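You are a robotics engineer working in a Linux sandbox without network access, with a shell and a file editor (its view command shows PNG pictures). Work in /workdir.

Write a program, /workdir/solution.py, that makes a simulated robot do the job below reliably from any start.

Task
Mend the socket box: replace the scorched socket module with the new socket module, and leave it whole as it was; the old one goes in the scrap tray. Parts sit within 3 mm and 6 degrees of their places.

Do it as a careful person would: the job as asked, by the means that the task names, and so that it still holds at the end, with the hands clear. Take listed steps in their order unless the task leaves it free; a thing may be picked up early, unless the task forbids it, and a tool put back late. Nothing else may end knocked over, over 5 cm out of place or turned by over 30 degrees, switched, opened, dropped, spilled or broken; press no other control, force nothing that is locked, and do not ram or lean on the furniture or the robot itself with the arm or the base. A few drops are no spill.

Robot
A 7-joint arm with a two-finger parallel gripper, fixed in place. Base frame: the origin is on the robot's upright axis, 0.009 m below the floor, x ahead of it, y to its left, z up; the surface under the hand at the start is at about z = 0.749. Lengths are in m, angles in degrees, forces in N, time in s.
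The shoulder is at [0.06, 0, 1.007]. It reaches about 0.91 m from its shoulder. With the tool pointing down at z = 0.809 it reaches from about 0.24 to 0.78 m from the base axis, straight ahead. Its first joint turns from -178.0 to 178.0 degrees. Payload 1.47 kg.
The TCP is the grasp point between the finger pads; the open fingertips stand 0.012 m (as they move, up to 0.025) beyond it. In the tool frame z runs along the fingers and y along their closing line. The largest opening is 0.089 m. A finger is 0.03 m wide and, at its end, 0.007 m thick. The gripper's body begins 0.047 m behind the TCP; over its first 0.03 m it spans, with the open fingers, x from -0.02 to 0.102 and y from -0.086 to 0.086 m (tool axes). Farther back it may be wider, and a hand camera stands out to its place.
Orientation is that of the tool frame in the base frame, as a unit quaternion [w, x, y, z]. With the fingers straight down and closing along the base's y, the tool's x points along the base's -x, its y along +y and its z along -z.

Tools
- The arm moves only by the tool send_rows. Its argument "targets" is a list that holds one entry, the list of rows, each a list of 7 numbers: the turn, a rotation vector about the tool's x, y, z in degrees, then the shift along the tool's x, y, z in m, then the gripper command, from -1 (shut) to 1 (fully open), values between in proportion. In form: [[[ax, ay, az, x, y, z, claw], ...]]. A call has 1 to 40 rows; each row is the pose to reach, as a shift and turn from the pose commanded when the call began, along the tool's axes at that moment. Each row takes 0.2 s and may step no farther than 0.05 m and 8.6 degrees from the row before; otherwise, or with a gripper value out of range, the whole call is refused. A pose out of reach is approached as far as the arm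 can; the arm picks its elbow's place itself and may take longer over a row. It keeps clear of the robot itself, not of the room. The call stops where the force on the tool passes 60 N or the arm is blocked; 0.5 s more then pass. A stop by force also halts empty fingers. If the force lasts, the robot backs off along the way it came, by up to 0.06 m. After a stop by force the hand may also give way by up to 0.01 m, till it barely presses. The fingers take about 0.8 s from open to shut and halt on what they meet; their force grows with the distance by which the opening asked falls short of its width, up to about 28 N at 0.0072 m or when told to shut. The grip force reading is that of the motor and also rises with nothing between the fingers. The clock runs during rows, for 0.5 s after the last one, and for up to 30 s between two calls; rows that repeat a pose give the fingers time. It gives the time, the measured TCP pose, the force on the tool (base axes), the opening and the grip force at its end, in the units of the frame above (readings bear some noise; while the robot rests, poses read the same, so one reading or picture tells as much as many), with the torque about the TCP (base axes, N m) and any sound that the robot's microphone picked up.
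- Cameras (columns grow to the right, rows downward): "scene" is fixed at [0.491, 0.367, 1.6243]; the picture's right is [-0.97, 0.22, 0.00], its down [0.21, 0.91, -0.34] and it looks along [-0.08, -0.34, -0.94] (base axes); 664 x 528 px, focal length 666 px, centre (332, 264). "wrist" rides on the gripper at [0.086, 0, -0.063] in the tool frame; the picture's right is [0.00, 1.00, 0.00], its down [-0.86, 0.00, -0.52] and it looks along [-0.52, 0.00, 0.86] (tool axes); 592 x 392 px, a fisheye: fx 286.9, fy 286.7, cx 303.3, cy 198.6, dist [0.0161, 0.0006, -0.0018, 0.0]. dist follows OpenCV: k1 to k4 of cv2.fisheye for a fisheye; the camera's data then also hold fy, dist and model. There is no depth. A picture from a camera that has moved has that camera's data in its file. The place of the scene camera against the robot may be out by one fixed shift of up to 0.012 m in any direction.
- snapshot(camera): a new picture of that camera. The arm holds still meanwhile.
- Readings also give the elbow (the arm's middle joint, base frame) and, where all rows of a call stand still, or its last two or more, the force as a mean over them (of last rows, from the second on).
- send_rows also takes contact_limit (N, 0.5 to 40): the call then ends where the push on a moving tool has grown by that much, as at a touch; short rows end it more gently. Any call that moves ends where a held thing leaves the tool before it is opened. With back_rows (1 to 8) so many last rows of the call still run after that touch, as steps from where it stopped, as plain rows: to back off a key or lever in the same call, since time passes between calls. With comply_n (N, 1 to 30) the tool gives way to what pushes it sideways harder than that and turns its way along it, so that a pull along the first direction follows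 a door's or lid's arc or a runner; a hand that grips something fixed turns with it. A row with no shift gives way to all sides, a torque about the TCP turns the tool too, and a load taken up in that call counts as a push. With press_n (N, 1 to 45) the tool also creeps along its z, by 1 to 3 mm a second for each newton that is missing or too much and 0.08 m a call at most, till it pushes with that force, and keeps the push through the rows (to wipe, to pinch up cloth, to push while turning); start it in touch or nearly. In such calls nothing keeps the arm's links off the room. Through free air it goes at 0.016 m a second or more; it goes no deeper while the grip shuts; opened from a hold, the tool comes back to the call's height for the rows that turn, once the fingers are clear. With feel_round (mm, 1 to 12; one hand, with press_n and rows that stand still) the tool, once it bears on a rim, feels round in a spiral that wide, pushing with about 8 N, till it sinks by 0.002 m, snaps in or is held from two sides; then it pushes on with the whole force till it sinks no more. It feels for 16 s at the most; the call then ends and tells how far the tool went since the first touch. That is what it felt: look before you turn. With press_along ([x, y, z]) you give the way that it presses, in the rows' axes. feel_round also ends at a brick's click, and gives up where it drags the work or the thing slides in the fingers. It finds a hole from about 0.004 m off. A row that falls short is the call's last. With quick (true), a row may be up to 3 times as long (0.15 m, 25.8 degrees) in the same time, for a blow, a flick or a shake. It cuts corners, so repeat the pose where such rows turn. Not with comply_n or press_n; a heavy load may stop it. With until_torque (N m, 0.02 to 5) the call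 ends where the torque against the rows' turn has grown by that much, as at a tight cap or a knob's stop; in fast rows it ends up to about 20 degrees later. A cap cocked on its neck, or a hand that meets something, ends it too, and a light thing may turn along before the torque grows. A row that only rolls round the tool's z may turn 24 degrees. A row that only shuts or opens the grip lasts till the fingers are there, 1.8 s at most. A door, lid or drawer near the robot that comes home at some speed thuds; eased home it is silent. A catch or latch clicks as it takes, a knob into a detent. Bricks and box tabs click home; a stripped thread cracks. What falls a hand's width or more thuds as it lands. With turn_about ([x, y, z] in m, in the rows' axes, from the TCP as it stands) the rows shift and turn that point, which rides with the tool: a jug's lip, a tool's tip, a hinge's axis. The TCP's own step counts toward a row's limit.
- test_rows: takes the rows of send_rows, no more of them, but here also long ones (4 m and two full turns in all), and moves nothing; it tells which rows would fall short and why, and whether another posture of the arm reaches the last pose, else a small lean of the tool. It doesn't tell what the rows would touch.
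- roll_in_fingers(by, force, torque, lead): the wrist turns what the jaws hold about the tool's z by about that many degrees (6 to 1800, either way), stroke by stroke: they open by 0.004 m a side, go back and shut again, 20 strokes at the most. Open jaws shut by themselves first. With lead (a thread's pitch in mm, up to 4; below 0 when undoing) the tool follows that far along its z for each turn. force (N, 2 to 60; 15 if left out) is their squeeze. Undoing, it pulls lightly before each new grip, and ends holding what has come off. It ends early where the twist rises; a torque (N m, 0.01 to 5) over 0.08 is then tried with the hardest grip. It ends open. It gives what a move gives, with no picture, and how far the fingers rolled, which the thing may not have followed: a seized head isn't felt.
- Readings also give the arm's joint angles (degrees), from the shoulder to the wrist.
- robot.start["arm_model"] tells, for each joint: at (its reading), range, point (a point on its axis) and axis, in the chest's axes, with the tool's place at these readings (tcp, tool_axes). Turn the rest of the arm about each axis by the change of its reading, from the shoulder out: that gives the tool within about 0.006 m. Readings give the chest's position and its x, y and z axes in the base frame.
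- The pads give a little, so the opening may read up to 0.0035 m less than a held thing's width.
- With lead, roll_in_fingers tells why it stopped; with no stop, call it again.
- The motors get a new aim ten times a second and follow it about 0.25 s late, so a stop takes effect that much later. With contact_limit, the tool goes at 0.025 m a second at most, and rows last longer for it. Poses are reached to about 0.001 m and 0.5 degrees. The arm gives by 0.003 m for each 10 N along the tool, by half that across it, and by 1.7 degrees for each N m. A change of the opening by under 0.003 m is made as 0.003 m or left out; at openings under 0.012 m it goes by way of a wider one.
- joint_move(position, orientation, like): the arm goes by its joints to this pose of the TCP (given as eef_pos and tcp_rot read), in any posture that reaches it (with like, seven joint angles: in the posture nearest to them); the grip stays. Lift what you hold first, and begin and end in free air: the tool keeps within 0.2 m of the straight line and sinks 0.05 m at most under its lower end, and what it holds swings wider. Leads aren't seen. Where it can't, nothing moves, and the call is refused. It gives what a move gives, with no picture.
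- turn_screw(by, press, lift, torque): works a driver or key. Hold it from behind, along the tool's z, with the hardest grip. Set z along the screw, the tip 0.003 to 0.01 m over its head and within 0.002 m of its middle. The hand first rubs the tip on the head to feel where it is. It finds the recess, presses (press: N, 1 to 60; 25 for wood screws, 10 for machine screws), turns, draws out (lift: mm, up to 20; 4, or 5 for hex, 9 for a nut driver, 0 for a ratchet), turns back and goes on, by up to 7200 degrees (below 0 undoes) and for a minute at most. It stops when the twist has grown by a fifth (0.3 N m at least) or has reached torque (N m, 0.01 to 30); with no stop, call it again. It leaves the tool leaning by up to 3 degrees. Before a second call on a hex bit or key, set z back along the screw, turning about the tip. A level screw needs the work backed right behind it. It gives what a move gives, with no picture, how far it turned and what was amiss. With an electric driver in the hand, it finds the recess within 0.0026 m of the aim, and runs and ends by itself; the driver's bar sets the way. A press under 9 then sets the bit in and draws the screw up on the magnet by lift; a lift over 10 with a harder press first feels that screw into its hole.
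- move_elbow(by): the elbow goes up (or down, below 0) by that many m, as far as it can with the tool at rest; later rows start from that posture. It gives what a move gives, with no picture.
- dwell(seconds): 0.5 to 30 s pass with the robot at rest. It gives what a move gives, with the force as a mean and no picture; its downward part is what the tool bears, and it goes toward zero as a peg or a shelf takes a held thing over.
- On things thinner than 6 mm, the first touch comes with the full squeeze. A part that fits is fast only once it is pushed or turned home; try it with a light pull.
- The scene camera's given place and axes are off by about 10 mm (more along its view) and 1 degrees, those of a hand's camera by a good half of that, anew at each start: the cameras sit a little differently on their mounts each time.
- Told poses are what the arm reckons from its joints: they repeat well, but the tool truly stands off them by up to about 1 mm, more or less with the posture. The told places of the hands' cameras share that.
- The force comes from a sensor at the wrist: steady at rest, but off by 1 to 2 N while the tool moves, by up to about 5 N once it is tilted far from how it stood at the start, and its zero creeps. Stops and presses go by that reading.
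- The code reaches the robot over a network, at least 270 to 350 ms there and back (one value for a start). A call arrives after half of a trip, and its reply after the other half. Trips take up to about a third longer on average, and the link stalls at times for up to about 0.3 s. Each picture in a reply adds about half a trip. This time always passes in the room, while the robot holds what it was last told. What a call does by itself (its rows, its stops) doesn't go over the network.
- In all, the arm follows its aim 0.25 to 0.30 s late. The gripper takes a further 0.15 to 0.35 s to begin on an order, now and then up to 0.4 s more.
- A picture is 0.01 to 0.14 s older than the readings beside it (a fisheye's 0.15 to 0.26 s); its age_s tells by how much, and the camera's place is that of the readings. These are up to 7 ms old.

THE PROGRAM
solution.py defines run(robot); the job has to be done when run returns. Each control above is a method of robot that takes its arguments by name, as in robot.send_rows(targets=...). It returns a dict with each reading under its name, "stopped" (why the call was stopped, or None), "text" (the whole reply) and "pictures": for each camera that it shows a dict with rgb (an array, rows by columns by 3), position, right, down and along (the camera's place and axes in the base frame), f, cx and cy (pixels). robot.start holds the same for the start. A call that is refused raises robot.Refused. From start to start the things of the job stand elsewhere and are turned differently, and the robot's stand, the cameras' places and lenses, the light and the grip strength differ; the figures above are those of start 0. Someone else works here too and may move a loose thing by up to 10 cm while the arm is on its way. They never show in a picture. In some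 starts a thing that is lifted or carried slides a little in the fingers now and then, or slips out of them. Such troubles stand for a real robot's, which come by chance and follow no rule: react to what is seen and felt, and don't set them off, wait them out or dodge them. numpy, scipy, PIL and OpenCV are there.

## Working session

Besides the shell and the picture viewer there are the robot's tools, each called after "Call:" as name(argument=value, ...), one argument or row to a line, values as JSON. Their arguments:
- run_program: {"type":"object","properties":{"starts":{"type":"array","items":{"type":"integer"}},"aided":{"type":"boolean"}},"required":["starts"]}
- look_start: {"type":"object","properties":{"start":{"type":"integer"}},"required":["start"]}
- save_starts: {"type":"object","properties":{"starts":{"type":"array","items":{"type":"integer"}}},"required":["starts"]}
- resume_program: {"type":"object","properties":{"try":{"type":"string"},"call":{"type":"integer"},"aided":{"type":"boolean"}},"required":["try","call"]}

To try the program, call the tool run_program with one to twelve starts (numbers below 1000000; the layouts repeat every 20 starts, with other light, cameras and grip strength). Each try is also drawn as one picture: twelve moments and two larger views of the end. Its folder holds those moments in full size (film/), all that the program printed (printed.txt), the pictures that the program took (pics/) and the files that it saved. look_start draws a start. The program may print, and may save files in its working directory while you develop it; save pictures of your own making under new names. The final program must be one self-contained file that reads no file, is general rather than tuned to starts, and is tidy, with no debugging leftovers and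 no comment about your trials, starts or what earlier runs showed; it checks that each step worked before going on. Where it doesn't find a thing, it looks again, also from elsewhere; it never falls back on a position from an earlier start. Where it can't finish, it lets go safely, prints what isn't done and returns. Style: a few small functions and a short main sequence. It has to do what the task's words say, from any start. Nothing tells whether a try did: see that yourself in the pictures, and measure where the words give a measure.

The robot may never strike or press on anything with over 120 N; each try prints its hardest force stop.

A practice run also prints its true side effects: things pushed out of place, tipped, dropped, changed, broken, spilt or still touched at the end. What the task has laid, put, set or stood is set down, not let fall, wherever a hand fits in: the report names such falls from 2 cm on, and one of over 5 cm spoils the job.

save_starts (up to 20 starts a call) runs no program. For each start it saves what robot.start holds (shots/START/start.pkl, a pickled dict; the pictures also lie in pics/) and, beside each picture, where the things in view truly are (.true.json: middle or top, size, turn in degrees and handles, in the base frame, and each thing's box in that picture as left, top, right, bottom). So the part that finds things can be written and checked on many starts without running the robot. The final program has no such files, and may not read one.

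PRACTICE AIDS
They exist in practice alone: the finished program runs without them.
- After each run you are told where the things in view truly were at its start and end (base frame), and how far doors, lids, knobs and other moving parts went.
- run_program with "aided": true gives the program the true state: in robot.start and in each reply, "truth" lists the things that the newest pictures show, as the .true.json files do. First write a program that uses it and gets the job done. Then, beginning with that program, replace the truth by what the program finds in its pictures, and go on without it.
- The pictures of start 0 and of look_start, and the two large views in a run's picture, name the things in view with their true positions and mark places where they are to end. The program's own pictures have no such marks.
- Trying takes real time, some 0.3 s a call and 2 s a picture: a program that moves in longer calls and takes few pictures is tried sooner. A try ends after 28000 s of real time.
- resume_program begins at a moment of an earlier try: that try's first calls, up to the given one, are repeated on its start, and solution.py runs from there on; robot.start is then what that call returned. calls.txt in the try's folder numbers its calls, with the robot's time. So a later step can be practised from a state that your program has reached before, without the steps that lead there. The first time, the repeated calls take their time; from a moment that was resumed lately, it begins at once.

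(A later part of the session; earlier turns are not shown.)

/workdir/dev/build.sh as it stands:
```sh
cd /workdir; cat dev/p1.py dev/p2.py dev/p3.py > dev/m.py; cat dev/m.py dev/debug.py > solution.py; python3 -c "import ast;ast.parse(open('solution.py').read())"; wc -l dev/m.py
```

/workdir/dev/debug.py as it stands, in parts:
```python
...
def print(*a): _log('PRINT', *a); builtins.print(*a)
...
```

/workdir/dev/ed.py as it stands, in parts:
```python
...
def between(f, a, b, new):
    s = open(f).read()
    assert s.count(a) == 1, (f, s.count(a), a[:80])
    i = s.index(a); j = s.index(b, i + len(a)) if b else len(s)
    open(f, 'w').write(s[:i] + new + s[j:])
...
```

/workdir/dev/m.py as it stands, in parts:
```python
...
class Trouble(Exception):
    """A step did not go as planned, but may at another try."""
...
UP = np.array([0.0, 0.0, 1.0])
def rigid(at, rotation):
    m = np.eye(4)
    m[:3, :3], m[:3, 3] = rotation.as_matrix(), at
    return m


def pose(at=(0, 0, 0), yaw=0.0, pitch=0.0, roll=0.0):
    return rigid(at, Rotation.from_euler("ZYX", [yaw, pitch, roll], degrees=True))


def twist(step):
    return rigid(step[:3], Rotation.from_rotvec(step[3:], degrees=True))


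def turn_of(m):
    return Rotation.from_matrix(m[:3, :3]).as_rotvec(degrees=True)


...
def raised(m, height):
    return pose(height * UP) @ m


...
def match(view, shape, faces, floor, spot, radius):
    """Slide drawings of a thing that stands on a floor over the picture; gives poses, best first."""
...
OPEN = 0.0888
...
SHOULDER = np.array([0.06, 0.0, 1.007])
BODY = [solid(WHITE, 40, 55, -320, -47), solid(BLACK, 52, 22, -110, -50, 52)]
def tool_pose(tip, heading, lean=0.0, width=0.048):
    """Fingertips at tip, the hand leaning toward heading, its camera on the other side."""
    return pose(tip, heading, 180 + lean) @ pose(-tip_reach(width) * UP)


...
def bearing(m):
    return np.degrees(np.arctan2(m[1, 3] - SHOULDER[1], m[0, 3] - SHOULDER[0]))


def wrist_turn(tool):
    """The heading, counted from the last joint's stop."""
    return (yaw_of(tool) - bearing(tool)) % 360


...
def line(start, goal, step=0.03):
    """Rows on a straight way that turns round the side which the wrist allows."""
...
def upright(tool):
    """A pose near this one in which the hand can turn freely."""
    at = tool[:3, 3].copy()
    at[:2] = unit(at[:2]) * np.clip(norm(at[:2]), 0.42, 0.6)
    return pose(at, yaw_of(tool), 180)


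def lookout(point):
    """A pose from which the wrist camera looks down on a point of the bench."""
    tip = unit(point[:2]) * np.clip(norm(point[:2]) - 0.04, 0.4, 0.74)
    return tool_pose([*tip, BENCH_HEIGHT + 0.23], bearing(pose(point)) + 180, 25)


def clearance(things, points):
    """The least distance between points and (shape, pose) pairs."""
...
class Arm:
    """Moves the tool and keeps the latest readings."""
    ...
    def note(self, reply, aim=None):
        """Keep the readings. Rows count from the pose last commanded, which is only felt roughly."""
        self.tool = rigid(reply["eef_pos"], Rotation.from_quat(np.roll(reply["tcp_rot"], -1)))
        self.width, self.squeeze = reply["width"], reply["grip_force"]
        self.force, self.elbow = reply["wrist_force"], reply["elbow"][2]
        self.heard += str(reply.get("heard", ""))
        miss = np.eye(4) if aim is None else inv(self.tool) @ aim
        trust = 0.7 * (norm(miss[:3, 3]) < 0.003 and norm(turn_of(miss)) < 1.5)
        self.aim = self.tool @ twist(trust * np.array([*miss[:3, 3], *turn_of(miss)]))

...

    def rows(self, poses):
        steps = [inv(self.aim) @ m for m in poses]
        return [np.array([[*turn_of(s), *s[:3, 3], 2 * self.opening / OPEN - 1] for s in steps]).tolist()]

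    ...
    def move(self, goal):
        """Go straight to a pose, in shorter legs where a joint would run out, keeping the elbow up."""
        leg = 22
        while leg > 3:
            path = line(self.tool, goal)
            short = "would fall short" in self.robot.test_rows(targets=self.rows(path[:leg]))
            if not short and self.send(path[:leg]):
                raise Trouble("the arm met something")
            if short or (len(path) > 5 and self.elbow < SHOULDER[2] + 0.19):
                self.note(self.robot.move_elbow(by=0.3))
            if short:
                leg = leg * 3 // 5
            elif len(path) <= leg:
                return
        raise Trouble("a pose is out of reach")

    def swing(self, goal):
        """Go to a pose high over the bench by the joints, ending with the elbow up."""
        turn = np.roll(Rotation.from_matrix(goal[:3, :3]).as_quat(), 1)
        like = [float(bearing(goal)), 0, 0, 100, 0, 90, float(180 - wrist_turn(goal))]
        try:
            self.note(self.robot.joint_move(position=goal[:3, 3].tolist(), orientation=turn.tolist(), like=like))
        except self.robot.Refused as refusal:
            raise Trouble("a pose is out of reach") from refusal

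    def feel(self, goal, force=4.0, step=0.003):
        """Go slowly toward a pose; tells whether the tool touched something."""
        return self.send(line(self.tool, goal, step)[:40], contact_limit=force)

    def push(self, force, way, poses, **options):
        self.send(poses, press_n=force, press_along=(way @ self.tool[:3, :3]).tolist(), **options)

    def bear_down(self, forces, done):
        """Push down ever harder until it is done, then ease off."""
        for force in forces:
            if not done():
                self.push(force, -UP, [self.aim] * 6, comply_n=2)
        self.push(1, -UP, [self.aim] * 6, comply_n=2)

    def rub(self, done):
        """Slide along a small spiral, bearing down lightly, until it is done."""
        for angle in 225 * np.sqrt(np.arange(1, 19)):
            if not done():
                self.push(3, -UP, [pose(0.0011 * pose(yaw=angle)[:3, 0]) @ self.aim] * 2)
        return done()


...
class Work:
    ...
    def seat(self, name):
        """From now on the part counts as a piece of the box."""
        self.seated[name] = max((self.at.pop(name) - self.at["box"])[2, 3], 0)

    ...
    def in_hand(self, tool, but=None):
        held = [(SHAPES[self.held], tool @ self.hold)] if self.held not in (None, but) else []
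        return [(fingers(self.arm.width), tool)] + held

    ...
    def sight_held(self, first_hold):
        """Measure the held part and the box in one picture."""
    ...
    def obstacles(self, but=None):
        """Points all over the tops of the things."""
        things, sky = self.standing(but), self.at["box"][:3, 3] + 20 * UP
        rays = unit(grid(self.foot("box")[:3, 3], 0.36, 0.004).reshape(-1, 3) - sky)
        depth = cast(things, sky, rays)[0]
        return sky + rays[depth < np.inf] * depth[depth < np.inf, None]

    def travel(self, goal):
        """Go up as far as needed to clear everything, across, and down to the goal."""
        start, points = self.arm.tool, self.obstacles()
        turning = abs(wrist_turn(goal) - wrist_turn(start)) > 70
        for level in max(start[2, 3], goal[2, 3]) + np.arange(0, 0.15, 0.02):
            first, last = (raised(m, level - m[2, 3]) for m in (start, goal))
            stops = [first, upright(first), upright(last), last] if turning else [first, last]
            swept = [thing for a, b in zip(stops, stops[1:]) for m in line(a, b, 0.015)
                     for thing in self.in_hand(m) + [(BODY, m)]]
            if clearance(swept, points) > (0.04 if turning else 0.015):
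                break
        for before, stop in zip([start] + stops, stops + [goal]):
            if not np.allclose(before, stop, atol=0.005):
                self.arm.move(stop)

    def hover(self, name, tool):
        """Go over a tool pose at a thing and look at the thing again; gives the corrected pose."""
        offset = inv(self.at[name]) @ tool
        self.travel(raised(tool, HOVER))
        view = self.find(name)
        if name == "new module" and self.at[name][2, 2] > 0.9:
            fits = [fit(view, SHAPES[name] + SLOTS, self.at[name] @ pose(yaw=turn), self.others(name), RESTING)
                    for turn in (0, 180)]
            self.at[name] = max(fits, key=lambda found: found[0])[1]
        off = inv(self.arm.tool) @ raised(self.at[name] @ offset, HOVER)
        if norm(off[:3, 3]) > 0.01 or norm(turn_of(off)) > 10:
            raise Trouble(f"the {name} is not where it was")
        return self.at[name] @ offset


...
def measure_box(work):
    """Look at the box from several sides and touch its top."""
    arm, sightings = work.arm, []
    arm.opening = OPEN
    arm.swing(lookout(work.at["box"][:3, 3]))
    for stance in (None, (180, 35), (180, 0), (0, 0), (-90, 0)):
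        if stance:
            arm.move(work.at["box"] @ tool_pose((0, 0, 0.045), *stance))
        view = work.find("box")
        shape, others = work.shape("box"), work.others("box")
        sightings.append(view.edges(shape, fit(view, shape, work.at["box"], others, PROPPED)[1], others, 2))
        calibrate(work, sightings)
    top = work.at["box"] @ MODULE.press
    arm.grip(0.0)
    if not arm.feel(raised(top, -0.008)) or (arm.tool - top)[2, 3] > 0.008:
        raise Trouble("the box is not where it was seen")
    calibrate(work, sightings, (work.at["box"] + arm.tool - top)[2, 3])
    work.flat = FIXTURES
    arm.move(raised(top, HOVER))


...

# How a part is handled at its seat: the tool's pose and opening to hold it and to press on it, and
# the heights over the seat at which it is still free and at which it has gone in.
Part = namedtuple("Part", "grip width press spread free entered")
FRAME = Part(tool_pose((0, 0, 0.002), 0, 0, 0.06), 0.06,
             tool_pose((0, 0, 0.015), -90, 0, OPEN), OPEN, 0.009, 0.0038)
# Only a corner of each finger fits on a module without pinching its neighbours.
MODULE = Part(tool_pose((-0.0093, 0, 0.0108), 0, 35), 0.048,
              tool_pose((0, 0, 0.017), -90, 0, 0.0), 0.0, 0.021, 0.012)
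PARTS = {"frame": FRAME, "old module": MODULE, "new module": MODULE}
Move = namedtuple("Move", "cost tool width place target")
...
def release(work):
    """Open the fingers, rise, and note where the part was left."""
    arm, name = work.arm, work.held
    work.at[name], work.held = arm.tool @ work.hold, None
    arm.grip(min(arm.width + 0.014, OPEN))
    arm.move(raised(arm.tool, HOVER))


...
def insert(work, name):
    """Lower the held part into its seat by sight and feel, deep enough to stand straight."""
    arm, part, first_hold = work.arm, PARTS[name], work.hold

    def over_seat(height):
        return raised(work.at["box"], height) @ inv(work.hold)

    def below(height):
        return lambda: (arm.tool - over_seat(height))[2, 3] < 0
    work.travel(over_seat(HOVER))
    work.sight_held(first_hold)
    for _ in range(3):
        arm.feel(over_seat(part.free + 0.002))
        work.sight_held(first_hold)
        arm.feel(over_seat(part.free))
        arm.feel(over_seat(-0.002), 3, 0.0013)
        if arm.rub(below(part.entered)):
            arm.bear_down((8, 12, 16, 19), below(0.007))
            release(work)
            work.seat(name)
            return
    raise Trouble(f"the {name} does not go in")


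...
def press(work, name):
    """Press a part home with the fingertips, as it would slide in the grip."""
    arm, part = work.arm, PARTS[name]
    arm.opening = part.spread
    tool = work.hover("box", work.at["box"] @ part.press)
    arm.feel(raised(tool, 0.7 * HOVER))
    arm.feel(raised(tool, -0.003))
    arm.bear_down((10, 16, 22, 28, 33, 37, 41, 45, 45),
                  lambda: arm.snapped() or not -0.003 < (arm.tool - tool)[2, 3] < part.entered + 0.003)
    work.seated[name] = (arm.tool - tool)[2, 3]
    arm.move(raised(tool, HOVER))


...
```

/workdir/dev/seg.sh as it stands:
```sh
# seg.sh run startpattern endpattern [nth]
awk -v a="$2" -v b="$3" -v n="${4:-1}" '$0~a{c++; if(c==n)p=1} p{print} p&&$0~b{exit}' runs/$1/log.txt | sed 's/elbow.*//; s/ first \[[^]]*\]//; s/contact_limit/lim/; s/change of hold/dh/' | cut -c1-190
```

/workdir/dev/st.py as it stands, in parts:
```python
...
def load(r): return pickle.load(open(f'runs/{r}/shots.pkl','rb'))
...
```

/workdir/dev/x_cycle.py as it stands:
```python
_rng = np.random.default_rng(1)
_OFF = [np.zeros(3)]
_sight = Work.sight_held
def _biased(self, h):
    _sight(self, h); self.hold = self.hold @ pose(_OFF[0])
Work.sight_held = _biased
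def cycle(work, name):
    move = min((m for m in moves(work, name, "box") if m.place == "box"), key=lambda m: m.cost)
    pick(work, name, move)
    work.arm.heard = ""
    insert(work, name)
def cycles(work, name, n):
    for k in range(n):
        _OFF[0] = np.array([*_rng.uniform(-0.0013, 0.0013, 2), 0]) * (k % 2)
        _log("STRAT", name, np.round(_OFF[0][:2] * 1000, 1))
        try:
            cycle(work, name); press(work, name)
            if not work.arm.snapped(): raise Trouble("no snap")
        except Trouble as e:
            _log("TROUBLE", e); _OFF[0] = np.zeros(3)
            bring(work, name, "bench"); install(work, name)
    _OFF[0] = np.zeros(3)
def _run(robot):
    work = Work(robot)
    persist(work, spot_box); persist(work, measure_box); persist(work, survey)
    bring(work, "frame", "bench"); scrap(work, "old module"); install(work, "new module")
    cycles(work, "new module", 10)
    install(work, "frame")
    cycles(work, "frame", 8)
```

```bash
cd /workdir && n=$(grep -n "Setback" runs/033_start9/log.txt | head -1 | cut -d: -f1); sed -n "$((n-26)),$((n+8))p" runs/033_start9/log.txt | sed 's/ F \[[^]]*\] M \[[^]]*\]//; s/(1 is at the shoulder)//; s/\[(.out of reach[^]]*\]//' | cut -c1-200
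```

```text
  #101 t177 {'contact_limit': 6} [0.7413, -0.2715, 0.7787] w 0.048 g 27.8   elbow 1.09  [-175, -67, 132, 66, 55, 53, -26]
    feel False [-0.14, -0.18, -0.41]
  #103 t178  [0.7415, -0.2712, 0.8113] w 0.048 g 27.2   elbow 1.10  [-174, -64, 130, 66, 54, 56, -26]
SETDOWN new module
  #105 t180  [0.7408, -0.271, 0.8313] w 0.048 g 28.0   elbow 1.11  [-174, -63, 129, 66, 54, 58, -25]
  #107 t183  [0.413, -0.2047, 0.8314] w 0.048 g 27.9   elbow 1.20  [-113, -50, 90, 142, 53, 46, 32]
  #109 t184  [0.4127, -0.2053, 0.8115] w 0.048 g 27.8   elbow 1.20  [-116, -49, 95, 142, 55, 43, 31]
  #110 t189 {'contact_limit': 3} [0.4125, -0.2051, 0.77] w 0.048 g 27.3 stopped in row 17: touch  elbow 1.19  [-122, -49, 105, 142, 62, 38, 29]
    feel True [-0.33, -0.67, 13.14]
  #111 t190  [0.4125, -0.2051, 0.77] w 0.062 g 0.1   elbow 1.19  [-122, -49, 105, 142, 62, 38, 29]
  #113 t192  [0.4123, -0.205, 0.8103] w 0.062 g 0.0   elbow 1.20  [-116, -48, 95, 142, 55, 43, 31]
PICK new module cost 31.9 lean 55 turn 299 w 0.048 -> bench [100.0, -165.0, -60.7] y180.0 tilt0.1
  #115 t194  [0.4123, -0.2047, 0.8505] w 0.0587 g 0.1   elbow 1.20  [-111, -49, 86, 142, 50, 48, 33]
  #117 t195  [0.4127, -0.2046, 0.8504] w 0.0587 g 0.1   elbow 1.24  [-120, -38, 87, 136, 48, 57, 28]
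  #119 t201  [0.4122, -0.2275, 0.8502] w 0.0587 g 0.0   elbow 1.30  [-133, -4, 100, 137, 6, 42, -109]
  #121 t203  [0.4118, -0.2286, 0.8505] w 0.0587 g 0.2   elbow 1.30  [-135, -3, 102, 137, 5, 42, -123]
  #122 SHORT would fall short: row 8 (row 8: joint 1, 7 at its end ; short by 0.001 m and 5.0 degrees; another posture of the arm reaches the last pose)
  #123 t204  [0.4118, -0.2287, 0.8505] w 0.0587 g 0.1   elbow 1.30 move_elbow [-135, -3, 102, 137, 5, 42, -123]
  #124 SHORT would fall short: row 8 (row 8: joint 1, 7 at its end ; short by 0.001 m and 6.0 degrees; another posture of the arm reaches the last pose)
  #125 t206  [0.4118, -0.2287, 0.8505] w 0.0587 g 0.2   elbow 1.30 move_elbow [-135, -3, 102, 137, 5, 42, -123]
  #127 t208  [0.4122, -0.2296, 0.8505] w 0.0587 g 0.0   elbow 1.15  [-175, -57, 106, 103, 64, 118, -174]
  #128 t209  [0.412, -0.2296, 0.8505] w 0.0587 g 0.0   elbow 1.15 move_elbow [-176, -57, 106, 103, 64, 118, -174]
  #129 SHORT would fall short: row 1 (row 1: joint 1, 7 at its end ; short by 0.001 m and 5.0 degrees; another posture of the arm reaches the last pose)
  #130 t211  [0.4119, -0.2296, 0.8504] w 0.0587 g 0.1   elbow 1.15 move_elbow [-176, -57, 106, 103, 64, 118, -174]
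  #131 SHORT would fall short: row 1 (row 1: joint 1, 7 at its end ; short by 0.001 m and 5.0 degrees; another posture of the arm reaches the last pose)
  #132 t212  [0.4119, -0.2296, 0.8504] w 0.0587 g 0.0   elbow 1.15 move_elbow [-176, -57, 106, 103, 64, 118, -174]
PRINT Setback: a pose is out of reach.
  #134 t214  [0.4123, -0.2297, 0.8903] w 0.0587 g 0.0   elbow 1.17  [-174, -54, 103, 101, 62, 120, -172]
PICK new module cost 31.0 lean 55 turn 299 w 0.048 -> bench [100.0, -165.0, -60.7] y180.0 tilt0.1
  #135 SHORT would fall short: row 1 (row 1: joint 1, 7 at its end ; short by 0.001 m and 4.0 degrees; another posture of the arm reaches the last pose)
  #136 t216  [0.4122, -0.2296, 0.8898] w 0.0587 g 0.1   elbow 1.18 move_elbow [-175, -52, 105, 102, 60, 119, -171]
  #137 SHORT would fall short: row 1 (row 1: joint 1, 7 at its end ; short by 0.001 m and 4.0 degrees; another posture of the arm reaches the last pose)
  #138 t217  [0.4122, -0.2296, 0.8899] w 0.0587 g 0.0   elbow 1.18 move_elbow [-175, -52, 105, 102, 60, 119, -171]
  #139 SHORT would fall short: row 1 (row 1: joint 1, 7 at its end ; short by 0.001 m and 4.0 degrees; another posture of the arm reaches the last pose)
  #140 t219  [0.4122, -0.2296, 0.8899] w 0.0587 g 0.2   elbow 1.18 move_elbow [-175, -52, 105, 102, 60, 119, -171]
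```

```bash
cd /workdir && python3 - <<'E'
import pickle,glob,re,numpy as np
for s in range(13):
    st=pickle.load(open(f'shots/{s}/start.pkl','rb'))
    fs=sorted(f for f in glob.glob(f'runs/0[1-3]*_start{s}/log.txt'))
    l=[l for f in fs[-3:] for l in open(f) if 'joint_move' in l]
    print(s, np.round(st['joint angles']).astype(int).tolist(), st['eef_pos'][:2], re.sub(r'F \[.*joint_move','',l[0].strip()) if l else '')
print({k:v for k,v in st['arm_model'].items()})
E
grep "^  #.*elbow" runs/033_start9/log.txt | sed 's/ F \[.*elbow//; s/{[^}]*}//' | awk 'NR<=8 || (NR%3==0 && NR<62)'
```

```text
0 [84, -39, -50, 111, -29, 96, -142] [0.4278, 0.0632] #1 t5  [0.5215, 0.0782, 1.0]  [47, -22, -36, 138, -22, 36, 16]
1 [54, -14, 0, 124, 0, 70, -126] [0.2958, 0.3286] #1 t6  [0.4636, 0.4728, 0.9994]  [6, 17, 48, 106, -20, 39, 14]
2 [-57, -9, 36, 119, 6, 68, 157] [0.4746, -0.1399] #1 t5  [0.4788, -0.0889, 0.9994]  [34, -35, -42, 144, -37, 43, 27]
3 [86, -39, -52, 116, -30, 91, -139] [0.4288, 0.0859] #1 t5  [0.4758, -0.015, 0.9997]  [40, -37, -39, 146, -36, 43, 26]
4 [86, -42, -60, 124, -36, 82, -140] [0.4504, 0.0545] 
5 [73, -49, -45, 124, -32, 94, -142] [0.3912, 0.0198] #1 t6  [0.4994, 0.277, 0.9994]  [-21, -12, 52, 129, 17, 35, -12]
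6 [82, -42, -51, 116, -31, 93, -142] [0.431, 0.0464] #1 t6  [0.6186, 0.2536, 0.9999]  [-20, 14, 48, 108, -17, 38, 12]
7 [51, -16, -13, 113, -4, 83, -141] [0.3822, 0.2328] #1 t5  [0.5148, -0.0973, 0.9995]  [38, -27, -47, 138, -32, 40, 24]
8 [93, -4, 1, 102, 0, 82, -86] [0.0317, 0.4581] #1 t4  [0.3527, 0.4442, 0.9997]  [56, -5, 0, 126, 0, 34, 1]
9 [-93, -49, 52, 120, 37, 94, 130] [0.4149, -0.086] #1 t5  [0.5323, -0.1117, 0.9997]  [-66, -22, 49, 134, 28, 38, -20]
10 [36, 2, 4, 109, 0, 69, -139] [0.43, 0.3167] #1 t5  [0.5389, 0.0224, 1.0001]  [48, -21, -43, 136, -25, 37, 18]
11 [42, -2, 0, 96, 0, 86, -137] [0.4008, 0.3168] #1 t7  [0.5314, 0.3902, 0.9995]  [-7, 15, 51, 108, -19, 38, 12]
12 [47, -29, 1, 138, 0, 72, -133] [0.282, 0.2435] #1 t6  [0.4297, 0.3848, 0.9998]  [44, -5, 2, 126, 0, 34, 0]
{'at': [46.78, -28.97, 0.74, 137.45, 0.37, 71.55, -132.74], 'range': [[-175.0, 175.0], [-116.0, 118.0], [-175.0, 175.0], [-3.0, 181.0], [-175.0, 175.0], [-95.0, 178.0], [-175.0, 175.0]], 'point': [[0.06, 0.0, 0.0], [0.06, 0.0, 0.0], [-0.0372, -0.1034, 0.2563], [-0.0062, -0.0695, 0.2818], [0.2303, 0.1877, 0.2467], [0.2303, 0.1877, 0.2467], [0.2818, 0.2435, 0.1496]], 'axis': [[0.0, 0.0, 1.0], [-0.7287, 0.6848, 0.0], [-0.3317, -0.3529, 0.8749], [-0.7364, 0.6765, -0.0063], [0.6431, 0.6971, -0.317], [-0.735, 0.678, -0.0002], [-0.0003, -0.0005, -1.0]], 'slides': [False, False, False, False, False, False, False], 'tcp': [0.2818, 0.2434, -0.0002], 'tool_axes': [[-1.0, -0.0009, 0.0003], [-0.0009, 1.0, -0.0005], [-0.0003, -0.0005, -1.0]]}
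  #1 t5  [0.533, -0.112, 0.9993] 1.29 joint_move [-65, -21, 49, 134, 28, 38, -20]
  #4 t10  [0.5869, -0.1082, 0.885] 1.15  [-116, -59, 100, 109, 28, 56, 72]
  #5 t13  [0.5873, -0.1086, 0.886] [-173, -21, 173, 108, -38, 60, 117]
  #8 t16  [0.5854, -0.1205, 0.8871] 1.27  [-176, -19, 162, 108, 7, 55, 76]
  #11 t26  [0.5852, -0.1212, 0.8843] 1.26  [-152, -25, 134, 107, 21, 57, -92]
  #13 t28  [0.5849, -0.1212, 0.883] 1.26  [-152, -25, 134, 107, 21, 57, -113]
  #16 t33  [0.5854, -0.1213, 0.8837] 1.24  [-140, -34, 117, 106, 34, 61, -32]
  #18 t39  [0.5854, -0.1212, 0.8835] 1.24  [-140, -34, 118, 106, 34, 61, -32]
  #19 t42  [0.5849, -0.1216, 0.8581] 1.23  [-141, -36, 119, 108, 37, 59, -33]
  #25 t48  [0.4856, -0.1428, 0.9994] 1.27  [-74, -34, 50, 140, 41, 44, -30]
  #34 t73  [0.5548, -0.2283, 1.0001] 1.26  [-153, -24, 116, 94, 22, 75, -16]
  #41 t81  [0.5847, -0.1222, 0.8713] 1.22  [-137, -40, 112, 106, 41, 64, 54]
  #44 t89  [0.5855, -0.1209, 0.8686] 1.22  [-137, -40, 112, 106, 42, 63, 53]
  #50 t94  [0.4247, -0.0501, 0.8061] 1.26  [-94, -29, 89, 146, 45, 43, 53]
  #54 t102  [0.4249, -0.0498, 0.8065] 1.26  [-94, -28, 89, 146, 44, 43, 54]
  #59 t108  [0.5855, -0.1182, 0.8853] [-170, -21, 169, 109, -37, 59, 115]
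  #64 t116  [0.5855, -0.1164, 0.8462] 1.25  [-151, -28, 147, 111, -27, 50, 111]
  #67 t124  [0.5856, -0.1164, 0.8573] 1.25  [-147, -27, 143, 112, -25, 50, 110]
  #72 t130  [0.5852, -0.1172, 0.9062] 1.26  [-144, -23, 139, 109, -24, 56, 106]
  #79 t137  [0.6014, 0.0951, 0.8297] 1.20  [-134, -40, 150, 94, -15, 66, 122]
  #83 t144  [0.6002, 0.0954, 0.8299] 1.20  [-134, -40, 149, 94, -14, 66, 121]
  #90 t161  [0.5633, -0.2063, 0.9101] 1.26  [-158, -26, 128, 104, 23, 62, -18]
  #95 t167  [0.7422, -0.2728, 0.8109] 1.10  [-175, -64, 131, 65, 54, 56, -25]
  #100 t175  [0.7415, -0.2726, 0.7704] 1.08  [-175, -68, 132, 65, 56, 52, -27]
  #105 t180  [0.7408, -0.271, 0.8313] 1.11  [-174, -63, 129, 66, 54, 58, -25]
  #110 t189  [0.4125, -0.2051, 0.77] 1.19  [-122, -49, 105, 142, 62, 38, 29]
```

```bash
cd /workdir && cat > dev/x_ik.py <<'E'
def fk(model, chest, q):
    m = np.eye(4)
    for p, a, d in zip(model['point'], model['axis'], np.subtract(q, model['at'])):
        m = m @ pose(p) @ twist([0, 0, 0, *d * np.array(a)]) @ pose(-np.array(p))
    return pose(chest) @ m @ rigid(model['tcp'], Rotation.from_matrix(np.array(model['tool_axes']).T))
def ik(start, goal):
    def q(x): return np.insert(x, 2, 0)
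    def miss(x):
        d = inv(goal) @ fk(start['arm_model'], start['chest position'], q(x))
        return [*300 * d[:3, 3], *turn_of(d)]
    r = least_squares(miss, [bearing(goal), 0, 100, 0, 60, 180 - wrist_turn(goal)])
    return q(r.x), r.cost
E
cat dev/m.py dev/x_ik.py > solution.py; cat >> solution.py <<'E'
def run(robot):
    arm = Arm(robot)
    J = lambda: np.round(robot.dwell(seconds=0.5)['joint angles']).astype(int).tolist()
    def swing(goal, like):
        turn = np.roll(Rotation.from_matrix(goal[:3, :3]).as_quat(), 1)
        rep = robot.joint_move(position=goal[:3, 3].tolist(), orientation=turn.tolist(), like=[float(v) for v in like]); arm.note(rep)
        print('like', np.round(like).astype(int).tolist(), '->', np.round(rep['joint angles']).astype(int).tolist(), rep['clock'])
    box = pose((0.585, -0.123, 0.8165), -93.6)
    g = lookout(box[:3, 3])
    swing(g, ik(robot.start, g)[0])
    for stance in ((180, 35), (180, 0), (0, 0), (-90, 0)):
        arm.move(box @ tool_pose((0, 0, 0.06), *stance)); print(stance, J())
    for p in ((0.42, -0.05), (0.6, 0.1), (0.72, -0.27), (0.41, -0.2), (0.585, -0.12)):
        g = pose((*p, 0.9)); arm.move(pose((*p, 0.9), bearing(g) + 180, 180)); print(p, J())
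    for r, z, t in ((0.45, 0.96, 180), (0.5, 0.96, 280), (0.55, 0.96, 80), (0.6, 0.96, 180), (0.42, 0.96, 290)):
        g = pose((r, -0.1, z)); g = pose((r, -0.1, z), bearing(g) + t, 180)
        swing(g, [bearing(g), 20, 0, 110, 0, 60, 180 - t])
        swing(g, ik(robot.start, g)[0])
E
```

```text
(no output)
```

Call:
run_program(
  starts=[9],
  aided=true,
)

```text
start 9: the program ran to its end; ended at 71 s after 41 calls; force stops 0; side effects: none; picture: runs/034_start9/film.png
truly, at the start (base frame, m): switch module middle [0.587, -0.096, 0.819], turned -94.0 degrees; new socket module middle [0.747, -0.275, 0.755], turned 160.0 degrees; lamp module middle [0.583, -0.149, 0.819], turned -94.0 degrees; cover frame middle [0.585, -0.123, 0.824], turned -94.0 degrees; scorched socket module middle [0.585, -0.123, 0.819], turned -94.0 degrees; mod scrap top [0.601, 0.09, 0.747], turned -94.0 degrees; socket block middle [0.585, -0.123, 0.78], turned -94.0 degrees; scrap tray middle [0.601, 0.09, 0.755], turned -94.0 degrees; rubber damper middle [0.522, -0.366, 0.748], turned 86.0 degrees
truly, at the end (base frame, m): switch module middle [0.587, -0.096, 0.819], turned -94.0 degrees; new socket module middle [0.747, -0.275, 0.755], turned 160.0 degrees; lamp module middle [0.583, -0.149, 0.819], turned -94.0 degrees; cover frame middle [0.585, -0.123, 0.824], turned -94.0 degrees; scorched socket module middle [0.585, -0.123, 0.819], turned -94.0 degrees; mod scrap top [0.601, 0.09, 0.747], turned -94.0 degrees; socket block middle [0.585, -0.123, 0.78], turned -94.0 degrees; scrap tray middle [0.601, 0.09, 0.755], turned -94.0 degrees; rubber damper middle [0.522, -0.366, 0.748], turned 86.0 degrees; rubber damper middle [0.582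, -0.37, 0.748], turned 86.0 degrees; rubber damper middle [0.519, -0.416, 0.748], turned 86.0 degrees; rubber damper middle [0.579, -0.42, 0.748], turned 86.0 degrees
like [-13, -13, 0, 135, 0, 33, 0] -> [-13, -13, 0, 135, 0, 34, 0] 3.5
(180, 35) [-14, 20, 17, 108, -46, 65, 120]
(180, 0) [-32, 18, 21, 107, -8, 57, 85]
(0, 0) [-57, 25, 50, 106, -22, 59, -85]
(-90, 0) [-43, 20, 33, 107, -12, 57, -1]
(0.42, -0.05) [-45, -19, 36, 144, 14, 52, -12]
(0.6, 0.1) [-28, 25, 44, 104, -20, 60, 13]
(0.72, -0.27) [-25, 69, 16, 21, -15, 90, 3]
(0.41, -0.2) [-47, -7, 17, 136, 3, 52, -2]
(0.585, -0.12) [-34, 19, 24, 106, -9, 58, 6]
like [-14, 20, 0, 110, 0, 60, 0] -> [-13, -12, -1, 131, 0, 61, 0] 51.1
like [-14, -12, 0, 131, 0, 61, 0] -> [-13, -12, -1, 131, 0, 61, 0] 52.2
like [-13, 20, 0, 110, 0, 60, -100] -> [-6, -3, -7, 121, 0, 62, -100] 55.2
like [-13, -3, 0, 122, 0, 61, -100] -> [-6, -3, -7, 121, 0, 62, -100] 56.2
like [-12, 20, 0, 110, 0, 60, 100] -> [-3, 6, -8, 111, 1, 63, 99] 61.2
like [-12, 6, 0, 111, 0, 63, 100] -> [-3, 6, -8, 111, 1, 63, 99] 62.5
like [-10, 20, 0, 110, 0, 60, 0] -> [-10, 15, -1, 99, 0, 66, 0] 65.5
like [-10, 15, 0, 99, 0, 66, 0] -> [-10, 15, -1, 99, 0, 66, 0] 66.5
like [-16, 20, 0, 110, 0, 60, -110] -> [-14, -18, -2, 137, -1, 61, -110] 69.7
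like [-16, -18, 0, 136, 0, 61, -110] -> [-14, -18, -2, 136, -1, 61, -109] 70.8
```

```bash
cd /workdir && cat > dev/drift.py <<'E'
import re,sys,numpy as np,collections
for r in sys.argv[1:]:
    last=None; ev=set(); D=collections.defaultdict(list); ph=''
    for l in open(f'runs/{r}/log.txt'):
        if re.match('PICK|INSERT|PRESS ',l): ph=' '.join(l.split()[:2])
        if 'press_n' in l: ev.add(ph)
        m=re.match(r'LOCATE box True.*\] (\[.*\]) y',l)
        if m:
            p=np.array(eval(m.group(1)))
            if last is not None and ev: D['+'.join(sorted(ev))].append(round(float(np.linalg.norm((p-last)[:2])),1))
            last=p; ev=set()
    print(r,dict(D))
E
python3 dev/drift.py 033_start11 030_start9 030_start0 030_start2; sh dev/seg.sh 033_start11 "^PICK new" "^INSERT" 5 | grep "lim\|press_n\|^[A-Z]" | sed 's/ w .*//'
```

```text
033_start11 {'PICK frame': [1.8, 0.8, 0.6, 0.8, 0.8, 0.5, 1.0, 0.9, 1.1], 'PICK old': [0.5], 'INSERT new': [0.9, 1.5, 1.0, 1.7, 2.2, 1.4, 0.7, 1.3, 0.6, 0.7, 2.2, 1.4], 'PRESS new': [1.4, 2.4, 1.2, 1.8, 1.2, 0.8, 3.8, 0.6, 1.5, 2.0, 3.7, 1.0], 'PICK new': [0.8, 0.5, 0.7, 0.2, 1.3, 0.9, 0.4, 0.6, 0.9, 0.7, 0.7], 'INSERT frame': [0.4, 0.4, 0.9, 0.3, 1.1, 0.4, 0.5, 0.8, 0.5], 'PRESS frame': [0.3, 0.4, 0.8, 0.1, 0.9, 0.4, 0.2, 1.0]}
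030_start9 {'PICK frame': [0.4], 'PICK old': [0.5], 'PRESS new': [0.7, 1.1, 0.6, 0.9, 0.7, 0.3, 0.5, 2.3, 0.3, 0.1, 0.8, 1.3, 0.5, 4.2, 4.2, 0.4, 3.3, 0.1, 0.6, 0.7], 'PICK new': [0.2, 0.5, 0.7, 0.5, 0.6, 0.6, 0.4, 0.4, 0.1, 0.2, 0.3, 0.6, 0.3, 0.0, 0.5, 0.2, 0.4, 0.7, 1.3, 0.1]}
030_start0 {'PICK frame': [0.5], 'PICK old': [0.2], 'PRESS new': [0.4, 0.3, 0.7, 0.5, 0.3, 0.4, 0.6, 0.4, 0.4, 1.1, 0.5, 0.2, 0.4, 0.2, 0.5, 0.3, 0.3, 0.5, 0.2, 0.3], 'PICK new': [0.9, 0.6, 0.6, 0.3, 0.3, 0.8, 0.5, 0.7, 0.5, 0.6, 0.6, 0.6, 0.8, 0.5, 0.3, 0.9, 0.4, 0.8, 0.4, 0.8]}
030_start2 {'PICK frame': [0.6], 'PICK old': [1.3], 'PRESS new': [0.3, 0.6, 0.6, 0.1, 0.5, 0.2, 0.4, 0.6, 1.1, 0.6, 0.0, 0.3, 0.0, 0.2, 0.2, 0.3, 0.6, 0.6, 0.7, 0.8], 'PICK new': [0.8, 0.4, 0.3, 0.7, 1.3, 1.1, 1.1, 0.1, 0.8, 0.5, 0.4, 0.7, 0.4, 0.1, 0.2, 1.1, 0.2, 0.9, 0.8, 1.1]}
PICK new module cost 0.4 lean 35 turn 87
LOCATE box True best 0.73 of 1 [553.7, 399.5, 819.9] y-53.6 tilt0.1
  #223 t329 {'lim': 4.0} [0.5514, 0.402, 0.8496] F [0.0, -1.0, 1.2] M [0.22, 0.05, 0.05]
  #225 t334 {'press_n': 7.0} [0.5526, 0.4015, 0.8519] F [0.3, -1.7, -6.2] M [0.19, -0.01, 0.05]
  #226 t337 {'press_n': 7.25} [0.5514, 0.4013, 0.8526] F [-0.1, -1.1, -7.8] M [0.28, 0.07, 0.07]
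  #227 t340 {'press_n': 7.5} [0.552, 0.4025, 0.8637] F [0.0, -1.1, 1.1] M [0.25, 0.06, 0.06]
  #228 t343 {'press_n': 7.75} [0.5514, 0.4024, 0.8999] F [0.2, -1.1, 0.6] M [0.22, 0.06, 0.05]
INSERT new module
```

```bash
cd /workdir && cat > /tmp/e.py <<'E'
import sys; sys.path.insert(0,'dev'); from ed import *
sub(P2, '''        """Push down ever harder until it is done, then ease off."""
        for force in forces:
            if not done():
                self.push(force, -UP, [self.aim] * 6, comply_n=2)
        self.push(1, -UP, [self.aim] * 6, comply_n=2)
''', '''        """Push down ever harder until it is done, then ease off by steps so as to drag nothing."""
        for force in forces:
            if not done():
                self.push(force, -UP, [self.aim] * 6, comply_n=2)
        for force in np.arange(1, self.force[2] - 2, 7)[::-1]:
            self.push(float(force), -UP, [self.aim] * 6, comply_n=2)
''')
sub(P2, 'self.force, self.elbow = reply["wrist_force"], reply["elbow"][2]', 'self.force, self.joints = reply["wrist_force"], reply["joint angles"]')
sub(P2, "(len(path) > 5 and self.elbow < SHOULDER[2] + 0.19)", "(len(path) > 5 and 40 < abs(self.joints[2]) < 90)")
sub(P2, '''    def rows(self, poses):''', '''    def twisted(self):
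        return abs(self.joints[2]) > 65 or abs(self.joints[4]) > 100

    def rows(self, poses):''')
sub(P2, "[float(bearing(goal)), 0, 0, 100, 0, 90,", "[float(bearing(goal)), 20, 0, 120, 0, 45,")
between(P2, "    def travel(self, goal):", "    def hover(", '''    def cross(self, goal):
        """Go up as far as needed to clear everything, across, and down to the goal."""
        start, points = self.arm.tool, self.obstacles()
        turning = abs(wrist_turn(goal) - wrist_turn(start)) > 70
        for level in min(start[2, 3], goal[2, 3]) + np.arange(0, 0.2, 0.02):
            first, last = (raised(m, max(level - m[2, 3], 0)) for m in (start, goal))
            stops = [first, upright(first), upright(last), last] if turning else [first, last]
            swept = [thing for a, b in zip(stops, stops[1:]) for m in line(a, b, 0.015)
                     for thing in self.in_hand(m) + [(BODY, m)]]
            if clearance(swept, points) > (0.04 if turning else 0.015):
                break
        for before, stop in zip([start] + stops, stops + [goal]):
            if not np.allclose(before, stop, atol=0.005):
                self.arm.move(stop)

    def travel(self, goal):
        """Cross to the goal, first straightening out the arm high up if it has wound itself."""
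        if self.arm.twisted() and (self.setbacks or not self.held):
            aloft = raised(upright(self.arm.tool), self.bench + 0.23 - self.arm.tool[2, 3])
            self.cross(aloft)
            self.arm.swing(aloft)
        self.cross(goal)

''')
between(P3, "# How a part is handled at its seat", "PARTS = {", '''# How a part is handled at its seat: the tool's pose and opening to hold it and to press on it, and
# the heights over the seat at which it is still free, has entered, and stands straight by itself.
Part = namedtuple("Part", "grip width press spread free entered steady")
FRAME = Part(tool_pose((0, 0, 0.002), 0, 0, 0.06), 0.06,
             tool_pose((0, 0, 0.015), -90, 0, OPEN), OPEN, 0.009, 0.003, 0.0035)
# Only a corner of each finger fits on a module without pinching its neighbours.
MODULE = Part(tool_pose((-0.0093, 0, 0.0108), 0, 35), 0.048,
              tool_pose((0, 0, 0.017), -90, 0, 0.0), 0.0, 0.021, 0.011, 0.0065)
''')
between(P3, "    for _ in range(3):\n        arm.feel(over_seat(part.free + 0.002))", "    raise Trouble(f\"the {name} does not go in", '''    for slack in (0.0, 0.0007, 0.0014):
        arm.feel(over_seat(part.free + 0.002))
        work.sight_held(first_hold)
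        arm.feel(over_seat(part.free))
        arm.feel(over_seat(-0.002), 3, 0.0013)
        if arm.rub(below(part.entered + slack)):
            arm.bear_down((8, 12, 16, 19), below(part.steady - 0.001))
            if below(part.steady + slack)():
                release(work)
                work.seat(name)
                return
''')
sub(P3, "part.entered + 0.003)", "part.entered + 0.002)")
sub(P3, "            arm.move(work.at[\"box\"] @ tool_pose((0, 0, 0.045), *stance))", "            arm.move(work.at[\"box\"] @ tool_pose((0, 0, 0.045), *stance))")
E
python3 /tmp/e.py && sh dev/build.sh; cat dev/m.py dev/debug.py dev/x_cycle.py > solution.py
```

```text
1007 dev/m.py
```

Call:
run_program(
  starts=[9,11,13,14],
  aided=true,
)

```text
start 9: the program ran to its end; ended at 1773 s after 1211 calls; force stops 2, the hardest at 76 N; side effects: none; picture: runs/035_start9/film.png
truly, at the start (base frame, m): switch module middle [0.587, -0.096, 0.819], turned -94.0 degrees; new socket module middle [0.747, -0.275, 0.755], turned 160.0 degrees; lamp module middle [0.583, -0.149, 0.819], turned -94.0 degrees; cover frame middle [0.585, -0.123, 0.824], turned -94.0 degrees; scorched socket module middle [0.585, -0.123, 0.819], turned -94.0 degrees; mod scrap top [0.601, 0.09, 0.747], turned -94.0 degrees; socket block middle [0.585, -0.123, 0.78], turned -94.0 degrees; scrap tray middle [0.601, 0.09, 0.755], turned -94.0 degrees; rubber damper middle [0.522, -0.366, 0.748], turned 86.0 degrees
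truly, at the end (base frame, m): switch module middle [0.583, -0.096, 0.819], turned -93.0 degrees; new socket module middle [0.581, -0.123, 0.819], turned -93.0 degrees; lamp module middle [0.58, -0.149, 0.819], turned -93.0 degrees; cover frame middle [0.581, -0.123, 0.824], turned -93.0 degrees; scorched socket module middle [0.601, 0.09, 0.762], turned -94.0 degrees; mod scrap top [0.602, 0.09, 0.747], turned -94.0 degrees; socket block middle [0.581, -0.123, 0.78], turned -93.0 degrees; scrap tray middle [0.602, 0.09, 0.755], turned -94.0 degrees; rubber damper middle [0.582, -0.37, 0.748], turned 86.0 degrees; rubber damper middle [0.522, -0.366, 0.748], turned 86.0 degrees; rubber damper middle [0.579, -0.42, 0.748], turned 86.0 degrees; rubber damper middle [0.519, -0.416, 0.748], turned 86.0 degrees; square fan middle [0.556, -0.522, 0.755], turned -91.0 degrees
Setback: a part slipped in the fingers.
Setback: the new module is not where it was.

start 11: the program ran to its end; ended at 1824 s after 1274 calls; force stops 3, the hardest at 82 N; side effects: none; picture: runs/035_start11/film.png
truly, at the start (base frame, m): switch module middle [0.542, 0.423, 0.822], turned -54.0 degrees; new socket module middle [0.503, 0.282, 0.758], turned -90.0 degrees; lamp module middle [0.573, 0.38, 0.822], turned -54.0 degrees; cover frame middle [0.558, 0.402, 0.827], turned -54.0 degrees; scorched socket module middle [0.558, 0.402, 0.822], turned -54.0 degrees; mod scrap top [0.432, 0.574, 0.75], turned -54.0 degrees; socket block middle [0.558, 0.402, 0.783], turned -54.0 degrees; scrap tray middle [0.432, 0.574, 0.758], turned -54.0 degrees
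truly, at the end (base frame, m): switch module middle [0.536, 0.408, 0.822], turned -55.0 degrees; new socket module middle [0.551, 0.386, 0.822], turned -54.0 degrees; lamp module middle [0.567, 0.365, 0.822], turned -55.0 degrees; cover frame middle [0.552, 0.386, 0.827], turned -54.0 degrees; scorched socket module middle [0.432, 0.573, 0.765], turned -55.0 degrees; mod scrap top [0.433, 0.575, 0.75], turned -54.0 degrees; socket block middle [0.552, 0.386, 0.783], turned -54.0 degrees; scrap tray middle [0.433, 0.575, 0.758], turned -54.0 degrees; rubber damper middle [0.715, 0.211, 0.751], turned 126.0 degrees; rubber damper middle [0.666, 0.176, 0.751], turned 126.0 degrees; rubber damper middle [0.744, 0.17, 0.751], turned 126.0 degrees; rubber damper middle [0.696, 0.135, 0.751], turned 126.0 degrees; square fan middle [0.793, 0.078, 0.758], turned -51.0 degrees

start 13: the program ran to its end; ended at 1991 s after 1276 calls; force stops 3, the hardest at 83 N; side effects: none; picture: runs/035_start13/film.png
truly, at the start (base frame, m): switch module middle [0.549, -0.212, 0.81], turned -104.0 degrees; new socket module middle [0.39, -0.245, 0.747], turned 66.0 degrees; lamp module middle [0.536, -0.264, 0.81], turned -104.0 degrees; cover frame middle [0.542, -0.238, 0.816], turned -104.0 degrees; scorched socket module middle [0.542, -0.238, 0.81], turned -104.0 degrees; mod scrap top [0.593, -0.031, 0.738], turned -104.0 degrees; scrap tray middle [0.593, -0.031, 0.747], turned -104.0 degrees; socket block middle [0.542, -0.238, 0.771], turned -104.0 degrees
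truly, at the end (base frame, m): switch module middle [0.546, -0.216, 0.81], turned -103.0 degrees; new socket module middle [0.54, -0.242, 0.81], turned -103.0 degrees; lamp module middle [0.534, -0.268, 0.81], turned -103.0 degrees; cover frame middle [0.54, -0.242, 0.816], turned -103.0 degrees; scorched socket module middle [0.596, -0.03, 0.754], turned -104.0 degrees; mod scrap top [0.593, -0.031, 0.738], turned -104.0 degrees; socket block middle [0.54, -0.242, 0.771], turned -103.0 degrees; scrap tray middle [0.593, -0.031, 0.747], turned -104.0 degrees; rubber damper middle [0.498, -0.482, 0.739], turned 76.0 degrees; rubber damper middle [0.439, -0.467, 0.739], turned 76.0 degrees; rubber damper middle [0.486, -0.53, 0.739], turned 76.0 degrees; rubber damper middle [0.427, -0.516, 0.739], turned 76.0 degrees; square fan middle [0.446, -0.627, 0.747], turned -101.0 degrees
Setback: the old module is not where it was.

start 14: the program crashed; ended at 1911 s after 1180 calls; force stops 4, the hardest at 60 N; side effects: none; picture: runs/035_start14/film.png
truly, at the start (base frame, m): switch module middle [0.489, 0.519, 0.823], turned -45.0 degrees; new socket module middle [0.514, 0.32, 0.76], turned 19.0 degrees; lamp module middle [0.526, 0.482, 0.823], turned -45.0 degrees; cover frame middle [0.507, 0.5, 0.829], turned -45.0 degrees; scorched socket module middle [0.507, 0.5, 0.823], turned -45.0 degrees; mod scrap top [0.358, 0.652, 0.751], turned -45.0 degrees; socket block middle [0.507, 0.5, 0.784], turned -45.0 degrees
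truly, at the end (base frame, m): switch module middle [0.463, 0.495, 0.823], turned -48.0 degrees; new socket module middle [0.481, 0.475, 0.823], turned -48.0 degrees; lamp module middle [0.499, 0.456, 0.823], turned -48.0 degrees; cover frame middle [0.481, 0.475, 0.829], turned -48.0 degrees; scorched socket module middle [0.358, 0.652, 0.767], turned -46.0 degrees; mod scrap top [0.358, 0.652, 0.751], turned -45.0 degrees; socket block middle [0.481, 0.475, 0.784], turned -48.0 degrees; rubber damper middle [0.649, 0.293, 0.752], turned 135.0 degrees; scrap tray middle [0.358, 0.652, 0.76], turned -45.0 degrees; rubber damper middle [0.684, 0.257, 0.752], turned 135.0 degrees; rubber damper middle [0.692, 0.335, 0.752], turned 135.0 degrees
 new module is not where it was.
Setback: a part slipped in the fingers.
Setback: a part slipped in the fingers.
Setback: the fingers missed the frame.
Setback: the frame is not where it was.
Setback: the frame is not where it was.
Setback: the frame is not where it was.
Setback: a part slipped in the fingers.
Setback: the fingers missed the frame.
Traceback (most recent call last):
  File "solution.py", line 1086, in cycles
    cycle(work, name); press(work, name)
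    ~~~~~^^^^^^^^^^^^
  File "solution.py", line 1078, in cycle
    pick(work, name, move)
    ~~~~^^^^^^^^^^^^^^^^^^
  File "solution.py", line 1039, in g
    r = f(*a, **k)
  File "solution.py", line 850, in pick
    rock_loose(arm, arm.tool @ work.hold)
    ~~~~~~~~~~^^^^^^^^^^^^^^^^^^^^^^^^^^^
  File "solution.py", line 826, in rock_loose
    arm.push(pull, UP, [pivot @ twist(tilt * axis) @ inv(pivot) @ arm.tool for tilt in tilts])
    ~~~~~~~~^^^^^^^^^^^^^^^^^^^^^^^^^^^^^^^^^^^^^^^^^^^^^^^^^^^^^^^^^^^^^^^^^^^^^^^^^^^^^^^^^^
  File "solution.py", line 473, in push
    self.send(poses, press_n=force, press_along=(way @ self.tool[:3, :3]).tolist(), **options)
    ~~~~~~~~~^^^^^^^^^^^^^^^^^^^^^^^^^^^^^^^^^^^^^^^^^^^^^^^^^^^^^^^^^^^^^^^^^^^^^^^^^^^^^^^^^
  File "solution.py", line 433, in send
    raise Trouble("a part slipped in the fingers")
<run_path>.Trouble: a part slipped in the fingers

During handling of the above exception, another exception occurred:

Traceback (most recent call last):
  File "solution.py", line 1064, in run
    _run(_Rec(robot))
    ~~~~^^^^^^^^^^^^^
  File "solution.py", line 1098, in _run
    cycles(work, "frame", 8)
    ~~~~~~^^^^^^^^^^^^^^^^^^
  File "solution.py", line 1090, in cycles
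    bring(work, name, "bench"); install(work, name)
    ~~~~~^^^^^^^^^^^^^^^^^^^^^
  File "solution.py", line 935, in bring
    if not any(persist(work, shift, name, goal, tries=8) for _ in range(8)):
           ~~~^^^^^^^^^^^^^^^^^^^^^^^^^^^^^^^^^^^^^^^^^^^^^^^^^^^^^^^^^^^^^
  File "solution.py", line 935, in <genexpr>
    if not any(persist(work, shift, name, goal, tries=8) for _ in range(8)):
               ~~~~~~~^^^^^^^^^^^^^^^^^^^^^^^^^^^^^^^^^^
  File "solution.py", line 663, in persist
    raise Failure("too many setbacks")
<run_path>.Failure: too many setbacks
```

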